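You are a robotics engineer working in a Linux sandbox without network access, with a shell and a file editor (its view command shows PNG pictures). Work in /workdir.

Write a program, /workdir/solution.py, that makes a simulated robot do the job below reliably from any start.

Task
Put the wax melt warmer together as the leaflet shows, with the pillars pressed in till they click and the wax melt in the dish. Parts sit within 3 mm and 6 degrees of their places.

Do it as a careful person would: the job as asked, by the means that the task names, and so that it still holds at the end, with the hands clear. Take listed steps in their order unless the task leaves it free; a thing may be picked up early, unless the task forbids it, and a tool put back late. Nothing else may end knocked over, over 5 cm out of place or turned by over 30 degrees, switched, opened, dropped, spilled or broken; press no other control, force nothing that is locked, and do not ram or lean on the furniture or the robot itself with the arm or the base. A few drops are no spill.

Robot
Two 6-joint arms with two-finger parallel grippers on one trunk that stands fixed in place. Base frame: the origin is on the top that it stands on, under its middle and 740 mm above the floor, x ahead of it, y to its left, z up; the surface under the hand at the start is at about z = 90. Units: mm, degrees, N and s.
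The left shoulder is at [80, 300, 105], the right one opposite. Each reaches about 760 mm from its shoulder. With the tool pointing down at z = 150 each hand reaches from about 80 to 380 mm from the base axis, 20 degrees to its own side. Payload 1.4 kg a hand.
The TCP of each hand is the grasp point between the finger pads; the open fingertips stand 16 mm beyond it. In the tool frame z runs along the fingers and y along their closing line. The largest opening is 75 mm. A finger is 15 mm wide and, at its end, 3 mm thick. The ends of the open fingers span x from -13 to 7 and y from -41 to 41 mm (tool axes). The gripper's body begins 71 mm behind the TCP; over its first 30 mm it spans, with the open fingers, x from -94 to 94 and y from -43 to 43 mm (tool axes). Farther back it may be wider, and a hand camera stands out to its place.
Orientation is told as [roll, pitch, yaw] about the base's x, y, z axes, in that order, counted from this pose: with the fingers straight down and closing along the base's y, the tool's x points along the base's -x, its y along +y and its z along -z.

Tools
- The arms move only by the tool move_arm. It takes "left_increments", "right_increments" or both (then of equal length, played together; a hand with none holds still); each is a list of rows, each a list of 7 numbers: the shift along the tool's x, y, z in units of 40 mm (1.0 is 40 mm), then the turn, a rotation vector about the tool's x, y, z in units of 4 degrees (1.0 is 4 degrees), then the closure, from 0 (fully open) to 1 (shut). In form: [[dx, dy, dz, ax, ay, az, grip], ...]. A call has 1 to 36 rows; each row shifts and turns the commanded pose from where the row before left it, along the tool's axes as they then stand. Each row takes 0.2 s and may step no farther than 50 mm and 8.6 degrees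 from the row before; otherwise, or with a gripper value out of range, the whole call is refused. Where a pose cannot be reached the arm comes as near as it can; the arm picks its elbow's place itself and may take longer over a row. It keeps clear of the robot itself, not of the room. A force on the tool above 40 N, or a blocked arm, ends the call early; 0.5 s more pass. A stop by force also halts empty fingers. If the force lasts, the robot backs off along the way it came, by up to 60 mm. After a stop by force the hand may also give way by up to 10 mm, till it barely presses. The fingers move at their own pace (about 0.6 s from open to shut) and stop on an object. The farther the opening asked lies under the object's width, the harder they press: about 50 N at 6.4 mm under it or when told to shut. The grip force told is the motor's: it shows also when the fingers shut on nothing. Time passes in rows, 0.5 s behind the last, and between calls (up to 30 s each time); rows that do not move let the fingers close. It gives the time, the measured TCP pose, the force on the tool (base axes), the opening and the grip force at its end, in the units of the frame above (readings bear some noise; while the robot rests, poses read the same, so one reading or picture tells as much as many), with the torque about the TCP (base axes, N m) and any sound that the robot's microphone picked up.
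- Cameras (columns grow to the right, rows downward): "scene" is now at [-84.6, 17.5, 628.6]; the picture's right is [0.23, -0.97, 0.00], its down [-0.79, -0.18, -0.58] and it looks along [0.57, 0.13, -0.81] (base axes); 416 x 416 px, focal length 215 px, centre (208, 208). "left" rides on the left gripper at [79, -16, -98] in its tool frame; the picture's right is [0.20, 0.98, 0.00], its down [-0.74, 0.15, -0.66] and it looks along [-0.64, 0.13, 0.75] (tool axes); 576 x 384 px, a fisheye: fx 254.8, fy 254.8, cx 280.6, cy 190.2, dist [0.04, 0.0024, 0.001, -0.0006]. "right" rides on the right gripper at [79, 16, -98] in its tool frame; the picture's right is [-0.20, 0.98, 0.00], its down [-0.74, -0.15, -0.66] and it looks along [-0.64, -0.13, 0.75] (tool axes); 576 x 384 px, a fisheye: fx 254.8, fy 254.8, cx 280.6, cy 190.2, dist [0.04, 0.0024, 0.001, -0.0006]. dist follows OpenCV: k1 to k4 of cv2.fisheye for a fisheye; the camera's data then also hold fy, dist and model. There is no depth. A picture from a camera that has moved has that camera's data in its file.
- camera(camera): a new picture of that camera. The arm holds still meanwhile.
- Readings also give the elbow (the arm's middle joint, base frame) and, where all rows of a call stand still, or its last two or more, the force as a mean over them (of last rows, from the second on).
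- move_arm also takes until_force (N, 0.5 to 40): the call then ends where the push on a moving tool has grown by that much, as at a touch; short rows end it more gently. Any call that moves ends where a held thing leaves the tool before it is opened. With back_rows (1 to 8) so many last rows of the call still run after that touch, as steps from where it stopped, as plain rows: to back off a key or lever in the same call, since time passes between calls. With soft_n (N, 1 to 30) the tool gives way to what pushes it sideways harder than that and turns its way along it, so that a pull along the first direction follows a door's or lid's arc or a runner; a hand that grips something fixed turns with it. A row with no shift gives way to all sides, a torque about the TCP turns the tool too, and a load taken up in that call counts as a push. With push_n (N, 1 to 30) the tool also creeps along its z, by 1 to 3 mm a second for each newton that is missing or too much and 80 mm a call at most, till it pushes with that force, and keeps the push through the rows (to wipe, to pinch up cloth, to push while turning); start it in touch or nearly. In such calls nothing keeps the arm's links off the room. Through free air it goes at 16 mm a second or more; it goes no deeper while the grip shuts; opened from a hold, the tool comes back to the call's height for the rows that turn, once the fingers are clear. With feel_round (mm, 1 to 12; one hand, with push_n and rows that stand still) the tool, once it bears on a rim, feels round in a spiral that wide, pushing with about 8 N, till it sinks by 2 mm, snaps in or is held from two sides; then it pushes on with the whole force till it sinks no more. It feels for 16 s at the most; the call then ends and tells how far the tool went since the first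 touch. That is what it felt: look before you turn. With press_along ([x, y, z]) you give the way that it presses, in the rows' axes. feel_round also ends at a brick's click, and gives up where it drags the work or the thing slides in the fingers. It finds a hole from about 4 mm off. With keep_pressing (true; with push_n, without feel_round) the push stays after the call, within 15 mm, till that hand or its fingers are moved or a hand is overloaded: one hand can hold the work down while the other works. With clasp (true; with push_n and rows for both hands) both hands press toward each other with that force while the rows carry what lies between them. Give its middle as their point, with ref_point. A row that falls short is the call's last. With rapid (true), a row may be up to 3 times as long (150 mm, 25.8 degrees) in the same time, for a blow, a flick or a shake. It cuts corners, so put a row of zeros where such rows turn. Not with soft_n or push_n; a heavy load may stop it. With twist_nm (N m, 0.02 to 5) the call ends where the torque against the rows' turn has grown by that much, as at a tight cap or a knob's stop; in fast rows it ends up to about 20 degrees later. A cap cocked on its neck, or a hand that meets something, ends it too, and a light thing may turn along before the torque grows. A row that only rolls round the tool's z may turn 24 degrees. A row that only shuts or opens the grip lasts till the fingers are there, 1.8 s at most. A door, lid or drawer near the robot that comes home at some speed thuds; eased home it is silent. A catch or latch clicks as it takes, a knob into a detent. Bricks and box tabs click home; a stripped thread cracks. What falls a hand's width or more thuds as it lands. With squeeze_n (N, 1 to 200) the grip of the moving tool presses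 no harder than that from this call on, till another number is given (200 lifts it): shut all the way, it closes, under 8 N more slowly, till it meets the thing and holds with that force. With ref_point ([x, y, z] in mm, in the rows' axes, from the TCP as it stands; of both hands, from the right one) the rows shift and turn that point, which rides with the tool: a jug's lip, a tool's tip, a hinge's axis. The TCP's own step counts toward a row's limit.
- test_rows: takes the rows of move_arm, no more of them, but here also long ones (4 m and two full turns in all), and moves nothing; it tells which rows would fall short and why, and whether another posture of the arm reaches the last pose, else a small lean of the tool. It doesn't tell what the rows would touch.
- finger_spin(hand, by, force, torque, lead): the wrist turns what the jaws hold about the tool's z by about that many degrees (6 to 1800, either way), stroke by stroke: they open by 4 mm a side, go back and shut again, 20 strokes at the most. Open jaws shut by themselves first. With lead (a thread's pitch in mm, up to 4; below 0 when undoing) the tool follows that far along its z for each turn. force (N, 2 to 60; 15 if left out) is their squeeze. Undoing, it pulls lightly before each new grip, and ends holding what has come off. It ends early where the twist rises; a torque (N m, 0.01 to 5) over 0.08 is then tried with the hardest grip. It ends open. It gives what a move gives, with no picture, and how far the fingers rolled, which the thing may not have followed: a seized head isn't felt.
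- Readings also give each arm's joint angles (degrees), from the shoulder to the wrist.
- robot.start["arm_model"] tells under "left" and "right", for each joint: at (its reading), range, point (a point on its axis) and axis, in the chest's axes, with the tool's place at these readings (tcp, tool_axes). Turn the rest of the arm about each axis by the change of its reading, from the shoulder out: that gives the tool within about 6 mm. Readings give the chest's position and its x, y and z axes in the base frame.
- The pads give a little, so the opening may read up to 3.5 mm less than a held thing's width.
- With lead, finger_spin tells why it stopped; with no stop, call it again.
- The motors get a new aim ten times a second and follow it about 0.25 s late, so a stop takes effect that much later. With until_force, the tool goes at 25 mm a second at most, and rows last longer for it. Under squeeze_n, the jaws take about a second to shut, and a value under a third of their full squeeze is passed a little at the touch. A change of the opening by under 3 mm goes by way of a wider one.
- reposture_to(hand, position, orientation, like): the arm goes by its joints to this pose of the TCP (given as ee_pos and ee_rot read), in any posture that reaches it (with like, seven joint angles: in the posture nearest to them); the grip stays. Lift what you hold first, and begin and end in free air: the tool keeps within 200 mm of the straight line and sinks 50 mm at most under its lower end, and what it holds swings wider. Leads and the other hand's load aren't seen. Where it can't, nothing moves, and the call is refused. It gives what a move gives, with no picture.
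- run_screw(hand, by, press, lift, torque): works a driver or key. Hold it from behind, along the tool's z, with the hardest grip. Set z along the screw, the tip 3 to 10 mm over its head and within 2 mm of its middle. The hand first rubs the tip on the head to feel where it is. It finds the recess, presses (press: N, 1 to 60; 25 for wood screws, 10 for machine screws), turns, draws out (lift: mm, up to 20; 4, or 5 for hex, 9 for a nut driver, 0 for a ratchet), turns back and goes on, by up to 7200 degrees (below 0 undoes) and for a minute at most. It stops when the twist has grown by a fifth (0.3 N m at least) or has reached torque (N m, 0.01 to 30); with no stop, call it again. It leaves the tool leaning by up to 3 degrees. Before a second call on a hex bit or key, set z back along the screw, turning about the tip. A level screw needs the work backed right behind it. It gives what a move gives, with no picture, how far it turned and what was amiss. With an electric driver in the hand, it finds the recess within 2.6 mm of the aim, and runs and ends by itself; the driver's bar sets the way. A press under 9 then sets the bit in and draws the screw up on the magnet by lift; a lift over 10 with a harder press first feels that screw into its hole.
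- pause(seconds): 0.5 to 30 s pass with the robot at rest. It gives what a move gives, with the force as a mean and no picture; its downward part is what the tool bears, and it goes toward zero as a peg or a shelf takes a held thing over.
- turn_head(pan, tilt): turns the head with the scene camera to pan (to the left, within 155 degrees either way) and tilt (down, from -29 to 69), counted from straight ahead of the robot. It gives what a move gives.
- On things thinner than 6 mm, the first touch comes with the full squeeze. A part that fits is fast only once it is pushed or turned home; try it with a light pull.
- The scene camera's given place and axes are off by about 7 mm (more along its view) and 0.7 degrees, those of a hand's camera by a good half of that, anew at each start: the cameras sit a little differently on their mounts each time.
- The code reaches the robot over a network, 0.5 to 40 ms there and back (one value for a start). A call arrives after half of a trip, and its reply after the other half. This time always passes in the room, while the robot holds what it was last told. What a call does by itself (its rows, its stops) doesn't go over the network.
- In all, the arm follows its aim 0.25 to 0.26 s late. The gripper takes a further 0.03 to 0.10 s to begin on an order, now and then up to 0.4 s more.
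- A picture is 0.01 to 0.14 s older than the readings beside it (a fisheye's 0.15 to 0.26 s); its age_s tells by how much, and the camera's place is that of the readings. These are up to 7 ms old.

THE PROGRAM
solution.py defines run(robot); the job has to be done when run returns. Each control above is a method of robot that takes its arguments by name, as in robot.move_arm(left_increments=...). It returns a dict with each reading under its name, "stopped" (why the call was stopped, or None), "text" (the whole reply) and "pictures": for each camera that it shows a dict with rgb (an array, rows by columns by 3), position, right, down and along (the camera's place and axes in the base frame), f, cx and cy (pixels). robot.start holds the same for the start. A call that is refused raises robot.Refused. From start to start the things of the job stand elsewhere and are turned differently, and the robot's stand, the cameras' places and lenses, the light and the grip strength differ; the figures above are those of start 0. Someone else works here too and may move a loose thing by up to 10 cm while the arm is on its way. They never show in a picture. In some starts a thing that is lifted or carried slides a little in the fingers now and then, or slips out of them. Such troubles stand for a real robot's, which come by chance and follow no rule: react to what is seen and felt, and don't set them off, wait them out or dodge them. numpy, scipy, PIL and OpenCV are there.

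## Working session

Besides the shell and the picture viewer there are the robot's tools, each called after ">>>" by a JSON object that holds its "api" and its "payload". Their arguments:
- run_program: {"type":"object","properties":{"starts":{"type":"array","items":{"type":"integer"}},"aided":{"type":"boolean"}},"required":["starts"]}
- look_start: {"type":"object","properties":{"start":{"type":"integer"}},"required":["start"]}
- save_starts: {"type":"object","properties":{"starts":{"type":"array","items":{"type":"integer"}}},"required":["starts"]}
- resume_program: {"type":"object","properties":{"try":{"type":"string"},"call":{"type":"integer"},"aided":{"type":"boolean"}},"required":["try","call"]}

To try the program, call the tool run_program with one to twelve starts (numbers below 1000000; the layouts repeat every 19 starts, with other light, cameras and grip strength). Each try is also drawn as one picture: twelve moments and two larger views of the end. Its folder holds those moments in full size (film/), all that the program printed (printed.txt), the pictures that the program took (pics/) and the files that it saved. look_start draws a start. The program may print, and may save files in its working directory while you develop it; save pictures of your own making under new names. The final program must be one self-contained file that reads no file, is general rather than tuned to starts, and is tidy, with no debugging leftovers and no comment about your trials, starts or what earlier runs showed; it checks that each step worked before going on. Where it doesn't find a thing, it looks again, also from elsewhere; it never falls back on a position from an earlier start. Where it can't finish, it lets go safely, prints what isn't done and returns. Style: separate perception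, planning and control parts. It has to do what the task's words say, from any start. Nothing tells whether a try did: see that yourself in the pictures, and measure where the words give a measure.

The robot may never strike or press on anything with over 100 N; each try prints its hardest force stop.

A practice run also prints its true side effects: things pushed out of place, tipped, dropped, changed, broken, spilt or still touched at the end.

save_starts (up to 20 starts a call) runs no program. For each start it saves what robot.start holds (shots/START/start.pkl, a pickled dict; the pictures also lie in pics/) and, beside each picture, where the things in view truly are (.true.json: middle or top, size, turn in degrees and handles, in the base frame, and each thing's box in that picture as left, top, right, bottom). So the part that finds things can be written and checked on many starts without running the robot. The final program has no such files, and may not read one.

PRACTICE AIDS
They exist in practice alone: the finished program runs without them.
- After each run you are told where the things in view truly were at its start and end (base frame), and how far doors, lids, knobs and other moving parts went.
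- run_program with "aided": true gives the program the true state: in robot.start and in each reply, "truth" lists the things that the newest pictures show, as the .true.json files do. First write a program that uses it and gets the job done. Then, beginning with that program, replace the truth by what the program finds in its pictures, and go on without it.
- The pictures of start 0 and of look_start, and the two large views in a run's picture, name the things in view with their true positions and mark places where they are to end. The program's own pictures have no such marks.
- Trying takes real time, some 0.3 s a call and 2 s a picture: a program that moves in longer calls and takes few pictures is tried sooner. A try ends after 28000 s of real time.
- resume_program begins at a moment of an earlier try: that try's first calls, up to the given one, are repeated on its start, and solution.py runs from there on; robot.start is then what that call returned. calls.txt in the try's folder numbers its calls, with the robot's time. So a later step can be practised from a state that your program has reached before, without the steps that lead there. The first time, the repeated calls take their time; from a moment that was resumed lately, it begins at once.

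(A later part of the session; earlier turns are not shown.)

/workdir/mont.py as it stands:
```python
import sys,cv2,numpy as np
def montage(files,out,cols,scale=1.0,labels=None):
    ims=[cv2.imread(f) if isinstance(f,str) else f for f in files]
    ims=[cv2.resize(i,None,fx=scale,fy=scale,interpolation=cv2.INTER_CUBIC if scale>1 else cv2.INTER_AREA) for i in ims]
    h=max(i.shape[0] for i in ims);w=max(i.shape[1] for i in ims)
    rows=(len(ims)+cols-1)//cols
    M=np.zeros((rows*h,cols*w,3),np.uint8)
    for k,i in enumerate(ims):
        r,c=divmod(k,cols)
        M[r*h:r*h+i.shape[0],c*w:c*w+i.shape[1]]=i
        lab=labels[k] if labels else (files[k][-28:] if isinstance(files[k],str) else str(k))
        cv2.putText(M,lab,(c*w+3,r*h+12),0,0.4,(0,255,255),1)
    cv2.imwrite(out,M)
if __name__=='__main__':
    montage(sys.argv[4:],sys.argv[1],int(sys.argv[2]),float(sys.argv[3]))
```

```bash
cd /workdir && cat > t1.py <<'E'
import pickle,numpy as np
from scipy.spatial.transform import Rotation as Rot
np.set_printoptions(precision=3,suppress=True,linewidth=200)
for i in [0,1,2,7,10]:
  s=pickle.load(open(f'shots/{i}/start.pkl','rb'))
  for h in ['left','right']:
    m=s['arm_model'][h]
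    idx=[0,1,3,4,5,6]
    P=np.array(m['point'])[idx];A=np.array(m['axis'])[idx];at=np.array(m['at'])[idx]
    A/=np.linalg.norm(A,axis=1)[:,None]
    # bring to zero configuration
    q=np.array([0,0,90,90,90,0.])
    T=np.eye(4);Pz=[];Az=[]
    for k in range(6):
        Pz.append(T[:3,:3]@P[k]+T[:3,3]);Az.append(T[:3,:3]@A[k])
        M=np.eye(4);M[:3,:3]=Rot.from_rotvec(A[k]*np.radians(q[k]-at[k])).as_matrix();M[:3,3]=P[k]-M[:3,:3]@P[k]
        T=T@M
    print(i,h,at);print(np.c_[Pz,Az] if i<1 else np.array(Pz)[2:].ravel());print(T[:3,:3]@m['tcp']+T[:3,3],(T[:3,:3]@np.array(m['tool_axes']).T).ravel())
    p=s['pictures'][h]
    R=Rot.from_euler('xyz',s[h+'_ee_rot'],degrees=True).as_matrix()@np.diag([-1.,1,-1])
    print('cam',R.T@(p['position']-s[h+'_ee_pos']),(R.T@np.c_[p['right'],p['down'],p['along']]).T.ravel(),p['f'],p['cx'],p['cy'],p['dist'])
E
python3 t1.py
```

```text
0 left [ 0.23 24.69 76.44 78.49 89.77  0.33]
[[ 60.    300.    -40.9     0.      0.     -1.   ]
 [ 80.    299.98    0.     -0.      1.      0.   ]
 [ 80.009 300.021 264.042  -0.      1.     -0.   ]
 [325.033 299.933 324.069  -0.      1.     -0.   ]
 [364.442 299.993 250.006   1.      0.      0.   ]
 [325.008 299.977 214.767  -0.      0.      1.   ]]
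[281.04  299.983  83.754] [-1. -0.  0. -0.  1. -0. -0. -0. -1.]
cam [ 77.951 -16.302 -97.19 ] [ 0.202  0.979  0.001 -0.74   0.153 -0.655 -0.642  0.132  0.755] 254.8 280.6 190.2 [ 0.04   0.002  0.001 -0.001]
0 right [ 0.24 24.83 72.82 82.27 89.84  0.42]
[[  60.    -300.     -40.9      0.       0.       1.   ]
 [  80.    -299.984    0.      -0.       1.       0.   ]
 [  80.035 -299.95   264.021   -0.       1.      -0.   ]
 [ 325.024 -300.     324.069   -0.       1.      -0.   ]
 [ 364.521 -299.966  250.014   -1.      -0.      -0.   ]
 [ 324.971 -299.999  214.769    0.       0.      -1.   ]]
[ 280.99  -300.004   83.729] [-1. -0.  0. -0.  1.  0. -0. -0. -1.]
cam [ 79.788  16.962 -97.581] [-0.203  0.979  0.001 -0.739 -0.153 -0.656 -0.642 -0.134  0.755] 254.8 280.6 190.2 [ 0.04   0.002  0.001 -0.001]
1 left [ 0.26 25.   72.42 82.8  89.85  0.31]
[ 80.013 300.004 264.044 325.026 299.942 323.988 364.51  300.02  250.039 325.046 299.933 214.686]
[281.05  300.012  83.716] [-1.  0. -0.  0.  1. -0.  0. -0. -1.]
cam [ 79.34  -16.44  -97.267] [ 0.203  0.979  0.    -0.739  0.154 -0.656 -0.642  0.133  0.755] 254.8 280.6 190.2 [ 0.04   0.002  0.001 -0.001]
1 right [12.11 24.55 73.29 82.11 89.82 11.99]
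[  79.964 -300.02   264.08   324.97  -299.954  324.061  364.485 -299.958  250.027  324.993 -299.988  214.761]
[ 280.969 -300.023   83.769] [-1. -0.  0. -0.  1.  0. -0.  0. -1.]
cam [ 77.774  15.376 -97.347] [-0.202  0.979  0.001 -0.739 -0.152 -0.657 -0.643 -0.134  0.754] 254.8 280.6 190.2 [ 0.04   0.002  0.001 -0.001]
2 left [-62.12  21.16  80.2   78.31  90.44 -62.01]
[ 80.028 299.926 263.995 325.028 299.986 324.029 364.549 299.964 250.    325.017 300.043 214.726]
[281.043 299.998  83.744] [-1.  0. -0.  0.  1. -0.  0. -0. -1.]
cam [ 78.87  -16.413 -97.472] [ 0.202  0.979  0.    -0.739  0.153 -0.656 -0.642  0.133  0.755] 254.8 280.6 190.2 [ 0.04   0.002  0.001 -0.001]
2 right [ 0.26 24.92 72.7  82.46 89.84  0.36]
[  79.934 -299.991  264.057  324.955 -300.029  323.976  364.459 -300.008  250.031  325.008 -300.027  214.676]
[ 280.992 -299.969   83.713] [-1.  0.  0.  0.  1.  0. -0.  0. -1.]
cam [ 78.096  15.503 -97.11 ] [-0.204  0.979  0.001 -0.738 -0.153 -0.657 -0.643 -0.135  0.754] 254.8 280.6 190.2 [ 0.04   0.002  0.001 -0.001]
7 left [-59.     1.16 103.19  75.47  90.54 -58.93]
[ 80.002 299.948 264.055 325.    299.954 324.048 364.504 300.03  250.024 325.034 299.965 214.747]
[280.981 299.921  83.756] [-1.  0.  0.  0.  1. -0. -0.  0. -1.]
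cam [ 78.211 -16.786 -97.276] [ 0.203  0.979 -0.001 -0.739  0.153 -0.657 -0.643  0.134  0.754] 254.8 280.6 190.2 [ 0.04   0.002  0.001 -0.001]
7 right [12.15 24.56 73.28 81.91 89.88 12.02]
[  79.937 -300.002  264.089  324.963 -300.014  324.073  364.438 -299.989  250.1    324.92  -299.977  214.772]
[ 280.916 -299.965   83.74 ] [-1. -0. -0. -0.  1. -0.  0. -0. -1.]
cam [ 78.731  17.178 -97.316] [-0.202  0.98   0.001 -0.739 -0.152 -0.657 -0.643 -0.133  0.754] 254.8 280.6 190.2 [ 0.04   0.002  0.001 -0.001]
10 left [ 0.22 25.07 71.29 83.57 89.75  0.34]
[ 80.004 300.013 264.08  324.977 299.974 323.986 364.487 300.026 250.038 324.944 300.028 214.686]
[280.986 299.992  83.737] [-1. -0. -0. -0.  1. -0.  0. -0. -1.]
cam [ 78.556 -15.673 -97.457] [ 0.202  0.979 -0.001 -0.738  0.152 -0.658 -0.644  0.134  0.753] 254.8 280.6 190.2 [ 0.04   0.002  0.001 -0.001]
10 right [12.12 24.58 73.22 82.1  89.76 12.  ]
[  79.975 -299.957  264.039  324.996 -299.935  324.047  364.544 -299.966  249.978  325.021 -300.027  214.747]
[ 281.011 -300.019   83.683] [-1. -0. -0. -0.  1. -0.  0. -0. -1.]
cam [ 78.974  15.247 -97.221] [-0.203  0.979  0.    -0.736 -0.153 -0.659 -0.645 -0.134  0.752] 254.8 280.6 190.2 [ 0.04   0.002  0.001 -0.001]
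```

```bash
cd /workdir && python3 mont.py v/a.png 2 1.6 runs/003_start11/pics/000_scene.png runs/003_start11/pics/000_left.png; python3 - <<'E'
import cv2
from mont import montage
ims=[cv2.imread(f'/workdir/shots/{k}/pics/000_left.png')[::-1,::-1].copy() for k in [17,11]]
montage([i[:260] for i in ims],'/workdir/v/b.png',1,3)
E
```

```text
(no output)
```

View /workdir/v/a.png

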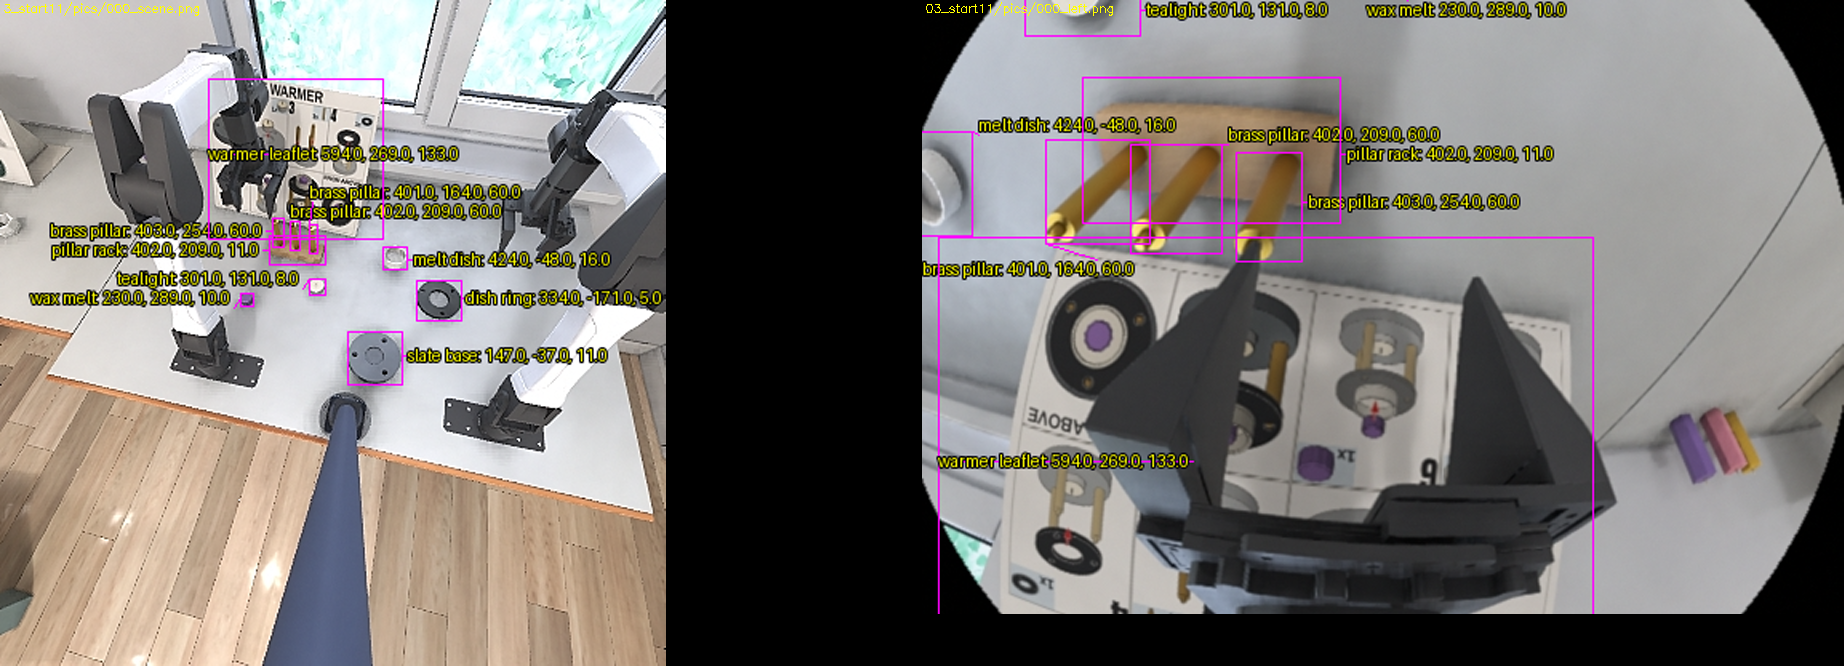

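```bash
cd /workdir && cat > lay.py <<'E'
import pickle,json,glob,numpy as np
def layout(i):
    th={}
    for f in glob.glob(f'/workdir/shots/{i}/pics/*.true.json'):
        for t in json.load(open(f))['things']:
            th[(t['name'],tuple(t['centre']))]=t
    return [t for k,t in sorted(th.items())]
if __name__=='__main__':
  for i in range(19):
    L=layout(i);o=''
    for n in ['slate base','tealight','brass pillar','dish ring','melt dish','wax melt']:
        for t in L:
            if t['name']==n:
                c=np.array(t['centre'][:2])
                o+=f" {n.split()[-1][:4]} {np.linalg.norm(c-[60,300]):3.0f}/{np.linalg.norm(c-[60,-300]):3.0f}"
    print(f'{i:2}',o)
  print('max z of tcp for pitch, radius')
  for th in [0,5,10,15,20,25,30,35,40,45,50,60]:
    t=np.radians(th);row=[]
    for r in range(120,700,40):
        zs=[]
        for z in range(10,400,2):
            x=r-20-(240.3*np.sin(t)-44*np.cos(t));h=z-105+240.3*np.cos(t)+44*np.sin(t)
            d=np.hypot(x,h);L2=np.hypot(245,60)
            if d>264+L2-4: continue
            a=np.arccos((d*d-264**2-L2**2)/(2*264*L2))
            q3=np.degrees(a)+13.76
            q2=90-np.degrees(np.arctan2(h,x)+np.arctan2(L2*np.sin(a),264+L2*np.cos(a)))
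            q4=180-th-q2-q3
            if q4<86 and q3<173 and q2>-86: zs.append(z)
        row.append(max(zs) if zs else 0)
    print(f'{th:3}',' '.join(f'{v:4}' for v in row))
  print('   ',' '.join(f'{v:4}' for v in range(120,700,40)))
E
python3 lay.py
```

```text
 0  base 155/483 teal 386/766 pill 431/648 pill 433/688 pill 441/730 ring 346/410 dish 561/507 melt 300/558
 1  base 210/764 teal 255/687 pill 303/642 pill 332/686 pill 364/729 ring 249/488 dish 344/287 melt 424/801
 2  base 285/529 teal 283/713 pill 368/650 pill 392/694 pill 420/739 ring 281/363 dish 476/450 melt 219/731
 3  base 291/629 teal 581/914 pill 383/738 pill 416/783 pill 451/827 ring 235/433 dish 458/340 melt 497/453
 4  base 194/556 teal 198/692 pill 331/640 pill 371/676 pill 411/712 ring 277/350 dish 420/482 melt 433/607
 5  base 292/593 teal 333/455 pill 403/721 pill 446/755 pill 490/790 ring 350/310 dish 498/358 melt 289/759
 6  base 683/454 teal 212/669 pill 330/602 pill 363/580 pill 397/561 ring 394/308 dish 497/387 melt 328/763
 7  base 276/596 teal 250/720 pill 437/729 pill 469/774 pill 503/819 ring 272/452 dish 443/452 melt 188/754
 8  base 342/793 teal 219/514 pill 269/572 pill 302/608 pill 337/646 ring 307/348 dish 485/398 melt 573/849
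 9  base 309/763 teal 409/578 pill 440/708 pill 469/753 pill 500/797 ring 219/553 dish 541/476 melt 449/644
10  base 226/499 teal 305/652 pill 425/526 pill 430/570 pill 439/614 ring 389/213 dish 505/426 melt 197/700
11  base 348/277 teal 294/494 pill 367/576 pill 354/613 pill 346/652 ring 545/303 dish 504/443 melt 170/613
12  base 248/656 teal 315/535 pill 447/725 pill 474/770 pill 504/815 ring 258/428 dish 427/345 melt 411/793
13  base 212/656 teal 313/442 pill 373/678 pill 394/723 pill 418/768 ring 221/390 dish 405/413 melt 349/754
14  base 477/893 teal 292/734 pill 334/689 pill 370/731 pill 408/773 ring 309/463 dish 478/459 melt 300/615
15  base 362/360 teal 338/799 pill 430/676 pill 444/720 pill 461/764 ring 316/546 dish 130/502 melt 396/755
16  base 298/533 teal 541/828 pill 466/636 pill 485/680 pill 508/726 ring 313/317 dish 413/370 melt 383/707
17  base 412/230 teal 218/431 pill 321/610 pill 337/573 pill 358/537 ring 525/422 dish 635/284 melt 240/516
18  base 343/574 teal 197/737 pill 405/738 pill 443/781 ring 170/497 dish 336/358 melt 203/678
max z of tcp for pitch, radius
  0  148  162  170  170  164  152  134  104   60    0    0    0    0    0    0
  5  160  176  186  190  186  176  160  136   98   32    0    0    0    0    0
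 10  172  190  204  208  208  202  188  166  134   82    0    0    0    0    0
 15  184  206  222  228  230  226  214  196  168  122   38    0    0    0    0
 20  198  224  240  250  252  250  240  224  198  158   90    0    0    0    0
 25  214  242  260  270  276  274  266  250  228  190  132   50    0    0    0
 30  232  262  282  294  298  298  292  278  256  220  170  104    0    0    0
 35  252  282  304  316  322  322  316  304  284  248  204  148   66    0    0
 40  274  306  326  340  348  348  342  330  308  276  236  186  118    0    0
 45  298  330  352  366  372  372  368  354  332  302  266  222  164   78    0
 50  324  356  376  390  396  398  392  376  354  328  296  254  202  132    0
 60  382  398  398  398  398  398  398  398  398  378  350  316  274  218  140
     120  160  200  240  280  320  360  400  440  480  520  560  600  640  680
```

```bash
cd /workdir && mkdir -p dev && cat > dev/kin.py <<'E'
import numpy as np, cv2, time, pickle
from scipy.spatial.transform import Rotation as Rot
np.set_printoptions(precision=2,suppress=True,linewidth=200)
R0=np.diag([-1.,1,-1])
SIGN={'left':1.0,'right':-1.0}
def rx(a): return Rot.from_rotvec([np.radians(a),0,0]).as_matrix()
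def ry(a): return Rot.from_rotvec([0,np.radians(a),0]).as_matrix()
def rz(a): return Rot.from_rotvec([0,0,np.radians(a)]).as_matrix()
def rmat(rpy): return Rot.from_euler('xyz',rpy,degrees=True).as_matrix()@R0
def rpy(R): return Rot.from_matrix(R@R0).as_euler('xyz',degrees=True)
def pose(p,R):
    T=np.eye(4);T[:3,:3]=R;T[:3,3]=p;return T
def fk(side,q):
    s=SIGN[side]
    R=rz(-s*q[0]);p=np.array([60,300*s,105.])+R@[20,0,0]
    R=R@ry(q[1]);p=p+R@[0,0,264]
    R=R@ry(q[2]-90);p=p+R@[245,0,60]
    R=R@ry(q[3]-90);p=p+R@[0,0,-74]
    R=R@rx(s*(q[4]-90))@rz(s*q[5])@R0
    return pose(p+R@[44,0,166.3],R)
def ik(side,T):
    s=SIGN[side];R=T[:3,:3]
    w=T[:3,3]-R@[44,0,166.3]-[60,300*s,105]
    az=np.degrees(np.arctan2(w[1],w[0]))
    phi,a,b=Rot.from_matrix(rz(-az)@R@R0).as_euler('YXZ',degrees=True)
    x=np.hypot(w[0],w[1])-20+74*np.sin(np.radians(phi));h=w[2]+74*np.cos(np.radians(phi))
    L2=np.hypot(245,60);c=(x*x+h*h-264**2-L2**2)/(2*264*L2)
    if abs(c)>1: return None
    e=np.arccos(c);q3=np.degrees(e+np.arctan2(60,245))
    q2=90-np.degrees(np.arctan2(h,x)+np.arctan2(L2*np.sin(e),264+L2*np.cos(e)))
    return np.array([-s*az,q2,q3,phi+180-q2-q3,90+s*a,s*b])
def tool(side,p,pitch=0,twist=0,az=None):
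    s=SIGN[side]
    if az is None: az=np.degrees(np.arctan2(p[1]-300*s,p[0]-60))
    return pose(p,rz(az+twist)@ry(-pitch)@R0)
def rows_of(path,g):
    out=[]
    for A,B in zip(path[:-1],path[1:]):
        D=np.linalg.inv(A)@B
        out.append([float(v) for v in (*(D[:3,3]/40),*(np.degrees(Rot.from_matrix(D[:3,:3]).as_rotvec())/4),g)])
    return out
def line(A,B,step=30,ang=6):
    rv=Rot.from_matrix(A[:3,:3].T@B[:3,:3]).as_rotvec()
    n=int(max(1,np.ceil(np.linalg.norm(B[:3,3]-A[:3,3])/step),np.ceil(np.degrees(np.linalg.norm(rv))/ang)))
    return [pose(A[:3,3]+(B[:3,3]-A[:3,3])*k/n,A[:3,:3]@Rot.from_rotvec(rv*k/n).as_matrix()) for k in range(n+1)]
def jq(r,side): return np.array(r[side+'_joint angles'])[[0,1,3,4,5,6]]
def meas(r,side): return pose(r[side+'_ee_pos'],rmat(r[side+'_ee_rot']))
class Dev:
    def __init__(s,robot):
        s.robot=robot;s.r=robot.start;s.log=[];s.cmd={h:meas(s.r,h) for h in SIGN};s.g={h:max(0,1-s.r[h+'_gripper_width']/75) for h in SIGN}
    def show(s,h,tag=''):
        r=s.r;M=meas(r,h);C=s.cmd[h]
        extra={k:v for k,v in r.items() if k not in s.robot.start and k not in('taken',) and 'allow' not in k}
        print(f"{tag} t={r['time_s']} {h} pos",M[:3,3],'err',M[:3,3]-C[:3,3],np.degrees(Rot.from_matrix(M[:3,:3]@C[:3,:3].T).as_rotvec()),'F',r[h+'_force'],'w',r[h+'_gripper_width'],r[h+'_gripper_force'],'stop',r['stopped'],extra)
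    def send(s,h,path,g=None,tag='',**kw):
        if g is not None: s.g[h]=g
        rows=rows_of(path,s.g[h])
        s.r=s.robot.move_arm(**{h+'_increments':rows},**kw);s.cmd[h]=path[-1]
        s.log.append(dict(kind='move',side=h,cmd=path[-1],tag=tag,kw=kw,r={k:v for k,v in s.r.items() if k!='pictures'}))
        s.show(h,tag);return s.r
    def go(s,h,T,g=None,tag='',step=30,ang=6,hold=0,**kw):
        return s.send(h,line(s.cmd[h],T,step,ang)+[T]*hold,g,tag,**kw)
    def goj(s,h,T,g=None,tag='',hold=0):
        a=ik(h,s.cmd[h]);b=ik(h,T)
        for n in range(1,34):
            P=[fk(h,a+(b-a)*k/n) for k in range(n+1)]
            r=np.array(rows_of(P,0))
            if np.linalg.norm(r[:,:3],axis=1).max()<1 and np.linalg.norm(r[:,3:6],axis=1).max()<1.9: break
        return s.send(h,P+[P[-1]]*hold,g,tag)
    def pic(s,c,tag=''):
        r=s.robot.camera(camera=c)
        s.log.append(dict(kind='pic',cam=c,tag=tag,pic=r['pictures'][c],truth=r.get('truth'),r={k:v for k,v in s.r.items() if k!='pictures'}))
        return r
    def save(s): pickle.dump(s.log,open('log.pkl','wb'))
E
cat > dev/e1.py <<'E'
def run(robot):
    d=Dev(robot);h='left'
    print(fk(h,jq(d.r,h)),meas(d.r,h),ik(h,meas(d.r,h)),jq(d.r,h))
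    d.goj(h,tool(h,[330,330,170],10))
    for k in range(4): d.go(h,d.cmd[h],tag='still')
    T0=d.cmd[h].copy()
    for ax in range(3):
        for sg,n in ((1,6),(-1,8),(1,2)):
            for k in range(n):
                T=d.cmd[h].copy();T[ax,3]+=sg*1.0
                d.go(h,T,tag=f'step{ax} {sg}')
    for k in range(3):
        d.goj(h,tool(h,[300,100,170],10));d.goj(h,T0)
    d.goj(h,tool(h,[260,100,170],10))
    T={t['name']:t for t in robot.start['truth']}
    for name in ['slate base','dish ring','melt dish']:
        c=np.array(T[name]['centre'])
        for z,pitch,tw,dr in ((120,0,0,20),(70,0,0,20),(70,0,50,0),(70,15,0,0),(70,25,-30,0)):
            if name=='melt dish': pitch=max(pitch,20);tw=tw*.4
            u=c[:2]-[60,300];u=u/np.linalg.norm(u)
            G=tool(h,[*(c[:2]+dr*u),z],pitch,tw)
            print(ik(h,G))
            d.goj(h,G,hold=2);d.pic(h,name)
    d.pic('scene')
    d.save()
E
cat dev/kin.py dev/e1.py > solution.py
```

```text
(no output)
```

>>> {"api": "run_program", "payload": {"starts": [5], "aided": true}}

```text
start 5: the program crashed; ended at 73 s after 80 calls; force stops 0; side effects: none; picture: runs/004_start5/film.png
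truly, at the start (base frame, mm): slate base middle [341.0, 222.0, 11.0], turned 168.0 degrees; tealight middle [310.0, 80.0, 8.0], turned 16.0 degrees; dish ring middle [198.0, -22.0, 5.0], turned -115.0 degrees; melt dish middle [357.0, -100.0, 16.0], turned 53.0 degrees; wax melt middle [327.0, 411.0, 10.0], turned -146.0 degrees; brass pillar middle [550.0, 320.0, 60.0], turned -166.0 degrees; brass pillar middle [506.0, 309.0, 60.0], turned -166.0 degrees; brass pillar middle [463.0, 298.0, 60.0], turned -166.0 degrees; pillar rack middle [506.0, 309.0, 11.0], turned -166.0 degrees; warmer leaflet middle [660.0, 108.0, 133.0], turned -141.0 degrees; second window handle middle [590.0, -228.0, 487.0], turned to 0.0 degrees (shut 0.0, open 90.0)
truly, at the end (base frame, mm): slate base middle [341.0, 222.0, 11.0], turned 168.0 degrees; tealight middle [310.0, 80.0, 8.0], turned 16.0 degrees; dish ring middle [198.0, -22.0, 5.0], turned -115.0 degrees; melt dish middle [357.0, -100.0, 16.0], turned 53.0 degrees; wax melt middle [327.0, 411.0, 10.0], turned -146.0 degrees; brass pillar middle [550.0, 320.0, 60.0], turned -166.0 degrees; brass pillar middle [506.0, 309.0, 60.0], turned -166.0 degrees; second window handle middle [590.0, -228.0, 487.0], turned to 0.0 degrees (shut 0.0, open 90.0)
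truly, parts that move: second window handle turns from 0 (shut) to 90 (open) degrees: 0 at the start, 0 to 0 on the way, 0 at the end
.29, 0.77], 'right_mean force': [0.16, 0.11, -0.12]}
[  9.5   12.04 103.83  64.13  90.    43.99]
 t=58.0 left pos [340.4 221.6  69.6] err [-0.6 -0.4 -0.4] [-0.03  0.22 -0.29] F [1.5, -0.8, 0.1] w 74.8 0.0 stop None {'left_mean force': [2.63, -0.81, 0.26], 'right_mean force': [-0.03, -0.24, -0.14]}
[ 15.51   1.27 115.18  48.54  90.    -0.  ]
 t=60.4 left pos [341.5 221.9  69.8] err [ 0.5 -0.1 -0.2] [0.03 0.1  0.31] F [0.6, -0.7, 0.3] w 74.8 0.0 stop None {'left_mean force': [0.76, -0.22, 0.31], 'right_mean force': [0.06, 0.05, -0.06]}
[ 12.23  -5.71 123.1   41.31  76.59 -30.75]
 t=62.3 left pos [340.9 222.6  69.2] err [-0.1  0.6 -0.8] [0.15 0.28 0.47] F [1.6, -1.3, 0.4] w 74.8 0.1 stop None {'left_mean force': [1.89, -0.68, 0.38], 'right_mean force': [0.15, 0.2, 0.18]}
[66.8  33.17 62.78 84.06 90.    0.  ]
 t=65.1 left pos [206.4 -37.3 119.5] err [ 0.52  3.08 -0.5 ] [-0.22  0.01  0.2 ] F [-2.5, 5.8, -2.2] w 74.8 0.1 stop None {'left_mean force': [-1.74, 1.66, -0.95], 'right_mean force': [0.06, 0.05, 0.23]}
[66.8  32.71 74.88 72.41 90.    0.  ]
 t=66.4 left pos [205.7 -38.1  70.1] err [-0.18  2.28  0.1 ] [-0.04  0.09  0.3 ] F [0.3, -1.9, 0.9] w 74.8 0.1 stop None {'left_mean force': [0.55, -1.44, 0.42], 'right_mean force': [0.08, 0.2, 0.3]}
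[61.71 24.68 86.96 68.36 90.   44.91]
 t=68.8 left pos [198.9 -21.5  69.1] err [ 0.9  0.5 -0.9] [ 0.12  0.07 -0.2 ] F [-2.4, 3.3, -0.9] w 74.8 0.0 stop None {'left_mean force': [0.75, -1.81, 0.3], 'right_mean force': [0.05, 0.24, 0.26]}
[ 66.8  13.8 100.9  50.3  90.    0. ]
 t=71.1 left pos [199.8 -21.1  69.1] err [ 1.8  0.9 -0.9] [0.18 0.08 0.1 ] F [-0.7, 0.6, -0.3] w 74.8 0.1 stop None {'left_mean force': [0.42, -0.35, -0.31], 'right_mean force': [0.24, -0.18, 0.23]}
[ 64.12   6.97 110.28  41.32  76.81 -30.18]
 t=73.1 left pos [198.6 -20.2  69.3] err [ 0.6  1.8 -0.7] [ 0.2  -0.02  0.1 ] F [0.6, -1.4, 0.2] w 74.8 0.1 stop None {'left_mean force': [1.34, -2.7, 0.73], 'right_mean force': [0.04, 0.18, 0.26]}
None
Traceback (most recent call last):
  File "solution.py", line 97, in run
    d.goj(h,G,hold=2);d.pic(h,name)
    ~~~~~^^^^^^^^^^^^
  File "solution.py", line 66, in goj
    P=[fk(h,a+(b-a)*k/n) for k in range(n+1)]
               ~^~
TypeError: unsupported operand type(s) for -: 'NoneType' and 'float'
```

```bash
cd /workdir && sed -e "s/{'left_mean.*//" runs/004_start5/printed.txt | head -95; python3 mont.py v/a.png 4 0.8 $(ls runs/004_start5/pics/*left.png | tail -n +2)
```

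```text
[[ -1.    -0.     0.   398.35]
 [ -0.     1.    -0.   298.01]
 [ -0.    -0.    -1.   131.16]
 [  0.     0.     0.     1.  ]] [[ -1.   -0.    0.  398.4]
 [ -0.    1.   -0.  297.8]
 [ -0.   -0.   -1.  131.3]
 [  0.    0.    0.    1. ]] [ 0.23 24.92 72.64 82.34 89.8   0.33] [ 0.2 24.9 72.7 82.3 89.8  0.3]
 t=1.2 left pos [331.2 331.1 170. ] err [ 1.2  1.1 -0. ] [-0.03  0.3   0.06] F [4.9, 0.3, 0.7] w 74.8 0.0 stop None {}
still t=1.9 left pos [330.6 331.  170.5] err [0.6 1.  0.5] [0.08 0.21 0.08] F [1.1, 1.4, 2.2] w 74.8 0.0 stop None 
still t=2.6 left pos [330.6 330.9 170.5] err [0.6 0.9 0.5] [0.08 0.21 0.08] F [1.6, 0.7, 1.0] w 74.8 0.0 stop None 
still t=3.3 left pos [330.5 330.9 170.5] err [0.5 0.9 0.5] [0.08 0.21 0.08] F [1.9, 0.5, 1.7] w 74.8 0.1 stop None 
still t=4.0 left pos [330.5 330.9 170.5] err [0.5 0.9 0.5] [0.08 0.21 0.08] F [1.3, 0.1, 1.4] w 74.8 0.0 stop None 
step0 1 t=4.8 left pos [331.4 331.5 170. ] err [ 0.4  1.5 -0. ] [0.09 0.11 0.08] F [0.9, 0.2, 2.4] w 74.8 0.1 stop None {}
step0 1 t=5.5 left pos [332.1 330.7 170.1] err [0.1 0.7 0.1] [ 0.1   0.01 -0.02] F [-1.0, 0.4, -0.4] w 74.8 0.0 stop None {}
step0 1 t=6.2 left pos [333.3 330.6 170.3] err [0.3 0.6 0.3] [ 0.1   0.01 -0.02] F [-2.7, -0.6, -1.6] w 74.8 0.1 stop None {}
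step0 1 t=6.9 left pos [333.9 330.8 169.8] err [-0.1  0.8 -0.2] [ 0.1   0.01 -0.02] F [-1.1, -0.1, 0.1] w 74.8 0.1 stop None {}
step0 1 t=7.7 left pos [335.2 331.  169.6] err [ 0.2  1.  -0.4] [ 0.1   0.01 -0.02] F [-2.0, 0.4, -1.1] w 74.8 0.0 stop None {}
step0 1 t=8.4 left pos [335.9 331.1 169.8] err [-0.1  1.1 -0.2] [ 0.1   0.01 -0.02] F [-1.6, 0.4, -1.3] w 74.8 0.0 stop None {}
step0 -1 t=9.1 left pos [335.4 330.8 169.7] err [ 0.4  0.8 -0.3] [ 0.1   0.01 -0.02] F [2.0, -0.1, 0.7] w 74.8 0.0 stop None {}
step0 -1 t=9.8 left pos [334.8 330.3 169.7] err [ 0.8  0.3 -0.3] [ 0.1   0.01 -0.12] F [0.6, 1.2, 0.3] w 74.8 0.0 stop None {}
step0 -1 t=10.6 left pos [334.  330.4 169.6] err [ 1.   0.4 -0.4] [ 0.1   0.01 -0.12] F [0.7, 0.3, 1.8] w 74.8 0.0 stop None {}
step0 -1 t=11.3 left pos [332.3 329.8 170. ] err [ 0.3 -0.2 -0. ] [ 0.1   0.01 -0.12] F [2.1, 0.4, 1.4] w 74.8 0.0 stop None {}
step0 -1 t=12.0 left pos [330.3 330.1 170. ] err [-0.7  0.1 -0. ] [ 0.09  0.11 -0.02] F [3.7, 0.2, 1.9] w 74.8 0.0 stop None {}
step0 -1 t=12.7 left pos [329.2 329.7 169.7] err [-0.8 -0.3 -0.3] [ 0.08  0.21 -0.12] F [1.5, 0.1, 1.2] w 74.8 0.0 stop None {}
step0 -1 t=13.5 left pos [329.2 329.7 169.7] err [ 0.2 -0.3 -0.3] [ 0.08  0.21 -0.12] F [1.2, -0.9, 0.9] w 74.8 0.1 stop None {}
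step0 -1 t=14.2 left pos [328.5 330.4 169.1] err [ 0.5  0.4 -0.9] [ 0.08  0.21 -0.02] F [2.7, 0.8, 2.1] w 74.8 0.0 stop None {}
step0 1 t=14.9 left pos [329.1 330.4 169.7] err [ 0.1  0.4 -0.3] [ 0.09  0.11 -0.02] F [-1.8, -0.6, -1.4] w 74.8 0.0 stop None {}
step0 1 t=15.6 left pos [329.3 331.4 169.5] err [-0.7  1.4 -0.5] [0.09 0.11 0.08] F [-0.9, -0.5, -0.7] w 74.8 0.0 stop None {}
step1 1 t=16.4 left pos [329.3 331.4 169.5] err [-0.7  0.4 -0.5] [0.09 0.11 0.08] F [-1.5, -1.1, -1.1] w 74.8 0.0 stop None {}
step1 1 t=17.1 left pos [329.5 332.4 169.5] err [-0.5  0.4 -0.5] [0.09 0.11 0.08] F [-2.1, -0.7, -1.4] w 74.8 0.1 stop None {}
step1 1 t=17.8 left pos [330.3 333.4 170.2] err [0.3 0.4 0.2] [0.2  0.02 0.09] F [-1.7, -0.2, -1.3] w 74.8 0.0 stop None {}
step1 1 t=18.5 left pos [330.  334.4 169.7] err [ 0.   0.4 -0.3] [0.2  0.02 0.09] F [1.2, -0.1, 1.9] w 74.8 0.1 stop None {}
step1 1 t=19.2 left pos [329.8 335.3 169.6] err [-0.2  0.3 -0.4] [0.2  0.02 0.09] F [1.4, -0.3, 0.1] w 74.8 0.1 stop None {}
step1 1 t=20.0 left pos [330.4 336.6 169.5] err [ 0.4  0.6 -0.5] [0.2  0.02 0.09] F [-2.2, -0.2, -0.8] w 74.8 0.0 stop None {}
step1 -1 t=20.7 left pos [330.4 335.5 169.5] err [ 0.4  0.5 -0.5] [0.29 0.03 0.01] F [-0.3, 0.6, -1.0] w 74.8 0.1 stop None {}
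step1 -1 t=21.4 left pos [330.5 335.  169.5] err [ 0.5  1.  -0.5] [ 0.2   0.02 -0.11] F [-1.3, 0.1, -0.4] w 74.8 0.0 stop None {}
step1 -1 t=22.1 left pos [330.6 334.5 170.7] err [0.6 1.5 0.7] [ 0.21 -0.08 -0.11] F [-2.2, 1.3, -1.0] w 74.8 0.1 stop None {}
step1 -1 t=22.9 left pos [330.8 333.8 170.3] err [0.8 1.8 0.3] [ 0.2   0.02 -0.11] F [-1.6, 0.8, -1.4] w 74.8 0.0 stop None {}
step1 -1 t=23.6 left pos [330.6 332.8 170. ] err [ 0.6  1.8 -0. ] [ 0.2   0.02 -0.11] F [1.9, -0.1, 0.9] w 74.8 0.0 stop None {}
step1 -1 t=24.3 left pos [330.  330.4 169.6] err [ 0.   0.4 -0.4] [ 0.09  0.11 -0.12] F [1.5, -0.1, 1.6] w 74.8 0.1 stop None {}
step1 -1 t=25.0 left pos [330.2 329.7 169.7] err [ 0.2  0.7 -0.3] [ 0.09  0.11 -0.12] F [1.2, 0.8, 1.0] w 74.8 0.1 stop None {}
step1 -1 t=25.8 left pos [330.4 327.7 169.6] err [ 0.4 -0.3 -0.4] [-0.01  0.1  -0.14] F [-0.3, 0.4, 1.1] w 74.8 0.0 stop None {}
step1 1 t=26.5 left pos [329.4 328.6 169.1] err [-0.6 -0.4 -0.9] [-0.02  0.2   0.06] F [2.7, 1.0, 1.7] w 74.8 0.1 stop None {}
step1 1 t=27.2 left pos [329.8 329.7 169.5] err [-0.2 -0.3 -0.5] [0.09 0.11 0.08] F [2.3, 0.4, 1.2] w 74.8 0.0 stop None {}
step2 1 t=27.9 left pos [329.8 329.7 169.7] err [-0.2 -0.3 -1.3] [ 0.09  0.11 -0.02] F [-2.2, -0.2, -1.5] w 74.8 0.1 stop None {}
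step2 1 t=28.7 left pos [330.5 330.1 170.8] err [ 0.5  0.1 -1.2] [ 0.11 -0.09 -0.02] F [-3.6, 0.4, -2.8] w 74.8 0.0 stop None {}
step2 1 t=29.4 left pos [331.3 330.2 172.2] err [ 1.3  0.2 -0.8] [ 0.11 -0.09 -0.02] F [-1.3, 0.1, -1.6] w 74.8 0.0 stop None {}
step2 1 t=30.1 left pos [330.6 330.6 172.8] err [ 0.6  0.6 -1.2] [ 0.11 -0.09 -0.02] F [-0.4, -0.1, -0.3] w 74.8 0.0 stop None {}
step2 1 t=30.8 left pos [330.4 330.  174.3] err [ 0.4  0.  -0.7] [ 0.1   0.01 -0.12] F [-2.6, -0.2, -2.6] w 74.8 0.1 stop None {}
step2 1 t=31.6 left pos [330.7 329.9 175.6] err [ 0.7 -0.1 -0.4] [ 0.11 -0.09 -0.12] F [-2.9, 0.0, -1.6] w 74.8 0.1 stop None {}
step2 -1 t=32.3 left pos [330.3 330.4 175.5] err [0.3 0.4 0.5] [ 0.11 -0.09 -0.02] F [1.8, 0.2, 1.1] w 74.8 0.1 stop None {}
step2 -1 t=33.0 left pos [329.3 330.6 173.7] err [-0.7  0.6 -0.3] [ 0.09  0.11 -0.02] F [0.8, 0.3, -0.3] w 74.8 0.0 stop None {}
step2 -1 t=33.7 left pos [329.7 331.1 172.7] err [-0.3  1.1 -0.3] [ 0.09  0.11 -0.02] F [-1.2, 0.8, -0.1] w 74.8 0.0 stop None {}
step2 -1 t=34.5 left pos [329.1 331.  171.6] err [-0.9  1.  -0.4] [ 0.08  0.21 -0.02] F [1.5, 0.7, 0.6] w 74.8 0.0 stop None {}
step2 -1 t=35.2 left pos [329.4 331.2 170.6] err [-0.6  1.2 -0.4] [ 0.08  0.21 -0.02] F [0.7, 0.7, 1.1] w 74.8 0.1 stop None {}
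step2 -1 t=35.9 left pos [329.2 330.3 169.1] err [-0.8  0.3 -0.9] [ 0.08  0.21 -0.12] F [2.7, 0.5, 2.8] w 74.8 0.1 stop None {}
step2 -1 t=36.6 left pos [329.1 330.3 169. ] err [-0.9  0.3 -0. ] [ 0.08  0.21 -0.02] F [1.4, 0.5, 0.6] w 74.8 0.0 stop None {}
step2 -1 t=37.3 left pos [328.8 330.3 167.6] err [-1.2  0.3 -0.4] [ 0.08  0.21 -0.12] F [1.6, 0.0, 0.8] w 74.8 0.0 stop None {}
step2 1 t=38.1 left pos [329.3 330.3 168.4] err [-0.7  0.3 -0.6] [ 0.09  0.11 -0.02] F [-1.1, 0.8, -1.1] w 74.8 0.0 stop None {}
step2 1 t=38.8 left pos [329.7 330.3 168.9] err [-0.3  0.3 -1.1] [ 0.1   0.01 -0.02] F [-1.4, -0.4, -1.7] w 74.8 0.1 stop None {}
 t=40.7 left pos [301.5 100.4 168.7] err [ 1.5  0.4 -1.3] [-0.19 -0.23  0.21] F [-1.0, 1.6, -1.7] w 74.8 0.0 stop None {}
 t=42.7 left pos [329.4 329.6 166.5] err [-0.6 -0.4 -3.5] [ 0.12 -0.19  0.08] F [-0.3, -0.1, -0.8] w 74.8 0.1 stop None {}
 t=44.7 left pos [297.3 100.6 170.1] err [-2.7  0.6  0.1] [-0.2  -0.09 -0.01] F [-1.2, 1.3, -0.1] w 74.8 0.0 stop None {}
 t=46.6 left pos [333.1 331.2 169.1] err [ 3.1  1.2 -0.9] [ 0.1   0.01 -0.02] F [2.0, 1.1, 1.3] w 74.8 0.1 stop None {}
 t=48.5 left pos [299.9 100.7 170.8] err [-0.1  0.7  0.8] [-0.2  -0.09  0.19] F [1.5, -1.0, 2.1] w 74.8 0.1 stop None {}
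 t=50.5 left pos [332.8 330.6 170.6] err [2.8 0.6 0.6] [ 0.11 -0.09  0.18] F [0.8, 0.3, -0.2] w 74.8 0.0 stop None {}
 t=52.4 left pos [260.   98.1 172. ] err [ 0.  -1.9  2. ] [-0.   -0.14  0.02] F [-1.7, 2.9, -1.7] w 74.8 0.0 stop None {}
[15.51 18.42 84.24 77.34 90.   -0.  ]
 t=54.3 left pos [359.2 216.8 119.9] err [-1.07  0.15 -0.1 ] [ 0.02 -0.32  0.11] F [-0.9, 0.3, 0.2] w 74.8 0.0 stop None 
[15.51 19.29 94.48 66.22 90.   -0.  ]
 t=55.7 left pos [360.  215.4  68.8] err [-0.27 -1.25 -1.2 ] [ 0.04 -0.22  0.01] F [1.0, -1.2, 0.8] w 74.8 0.0 stop None 
[  9.5   12.04 103.83  64.13  90.    43.99]
 t=58.0 left pos [340.4 221.6  69.6] err [-0.6 -0.4 -0.4] [-0.03  0.22 -0.29] F [1.5, -0.8, 0.1] w 74.8 0.0 stop None 
[ 15.51   1.27 115.18  48.54  90.    -0.  ]
 t=60.4 left pos [341.5 221.9  69.8] err [ 0.5 -0.1 -0.2] [0.03 0.1  0.31] F [0.6, -0.7, 0.3] w 74.8 0.0 stop None 
[ 12.23  -5.71 123.1   41.31  76.59 -30.75]
 t=62.3 left pos [340.9 222.6  69.2] err [-0.1  0.6 -0.8] [0.15 0.28 0.47] F [1.6, -1.3, 0.4] w 74.8 0.1 stop None 
[66.8  33.17 62.78 84.06 90.    0.  ]
 t=65.1 left pos [206.4 -37.3 119.5] err [ 0.52  3.08 -0.5 ] [-0.22  0.01  0.2 ] F [-2.5, 5.8, -2.2] w 74.8 0.1 stop None 
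[66.8  32.71 74.88 72.41 90.    0.  ]
 t=66.4 left pos [205.7 -38.1  70.1] err [-0.18  2.28  0.1 ] [-0.04  0.09  0.3 ] F [0.3, -1.9, 0.9] w 74.8 0.1 stop None 
[61.71 24.68 86.96 68.36 90.   44.91]
 t=68.8 left pos [198.9 -21.5  69.1] err [ 0.9  0.5 -0.9] [ 0.12  0.07 -0.2 ] F [-2.4, 3.3, -0.9] w 74.8 0.0 stop None 
[ 66.8  13.8 100.9  50.3  90.    0. ]
 t=71.1 left pos [199.8 -21.1  69.1] err [ 1.8  0.9 -0.9] [0.18 0.08 0.1 ] F [-0.7, 0.6, -0.3] w 74.8 0.1 stop None 
[ 64.12   6.97 110.28  41.32  76.81 -30.18]
 t=73.1 left pos [198.6 -20.2  69.3] err [ 0.6  1.8 -0.7] [ 0.2  -0.02  0.1 ] F [0.6, -1.4, 0.2] w 74.8 0.1 stop None 
None
Traceback (most recent call last):
  File "solution.py", line 97, in run
    d.goj(h,G,hold=2);d.pic(h,name)
```

View /workdir/v/a.png

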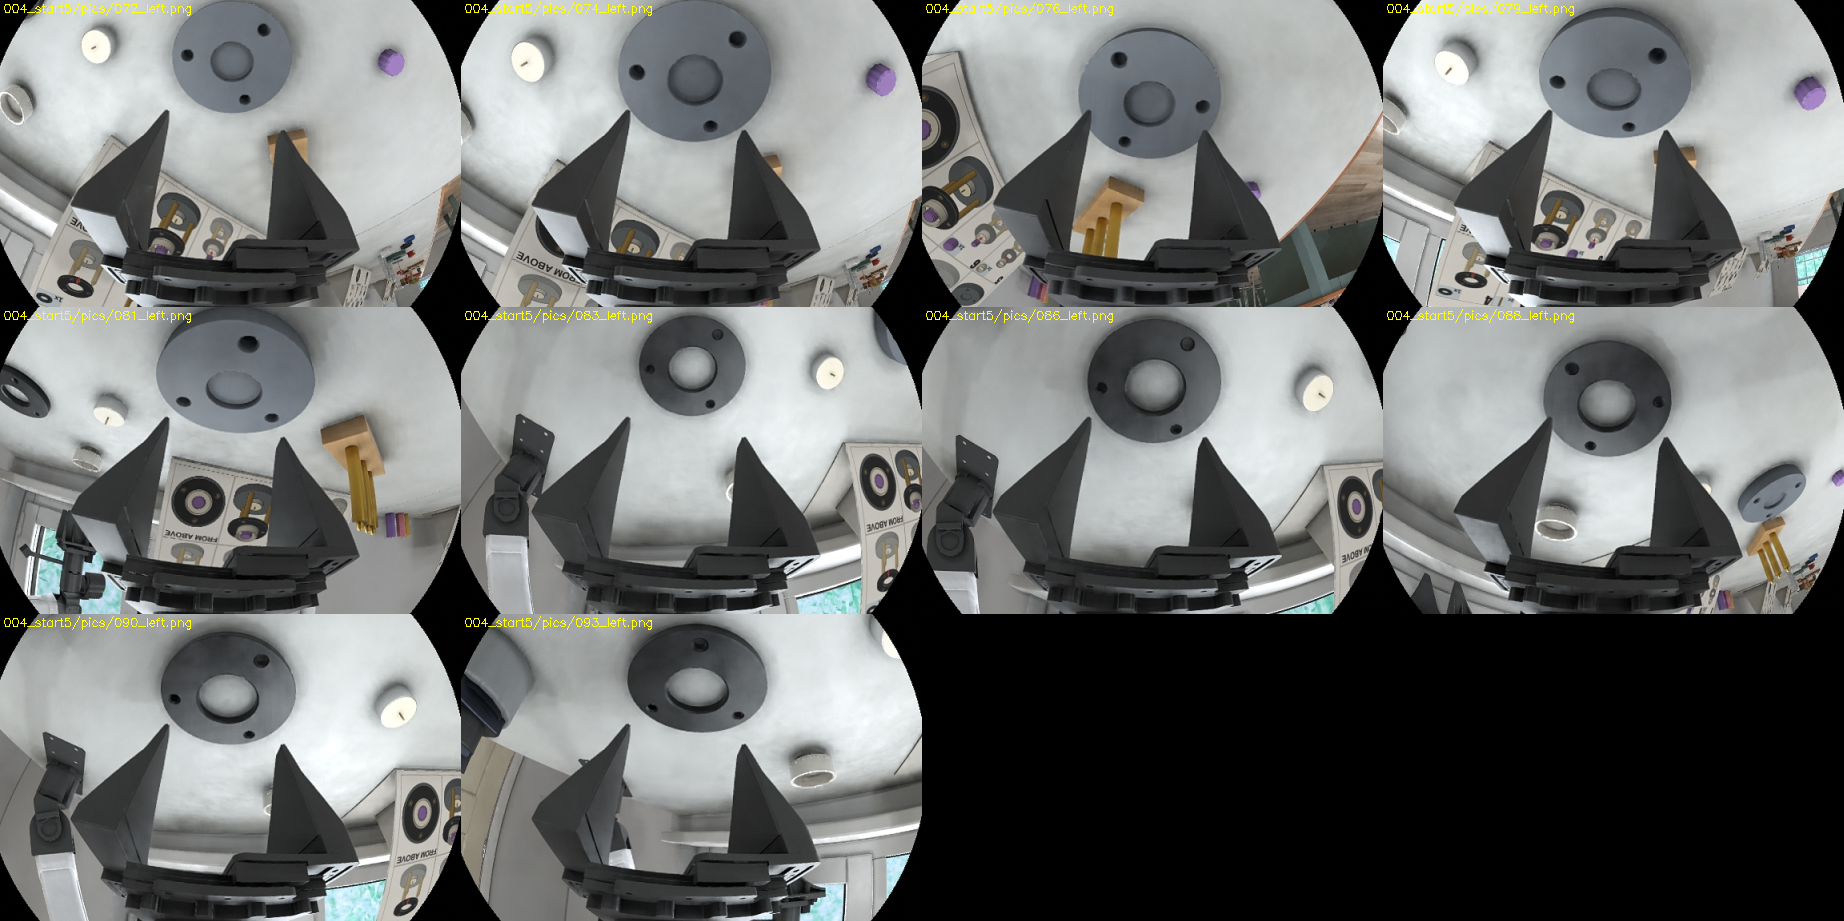

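```bash
cd /workdir && python3 - <<'E'
import cv2
from mont import montage
P='runs/004_start5/pics/'
ims=[cv2.imread(P+f'{k}_left.png')[0:210,170:410] for k in ['076','081','088','093']]
montage(ims,'v/a.png',2,3.6)
E
```

```text
(no output)
```

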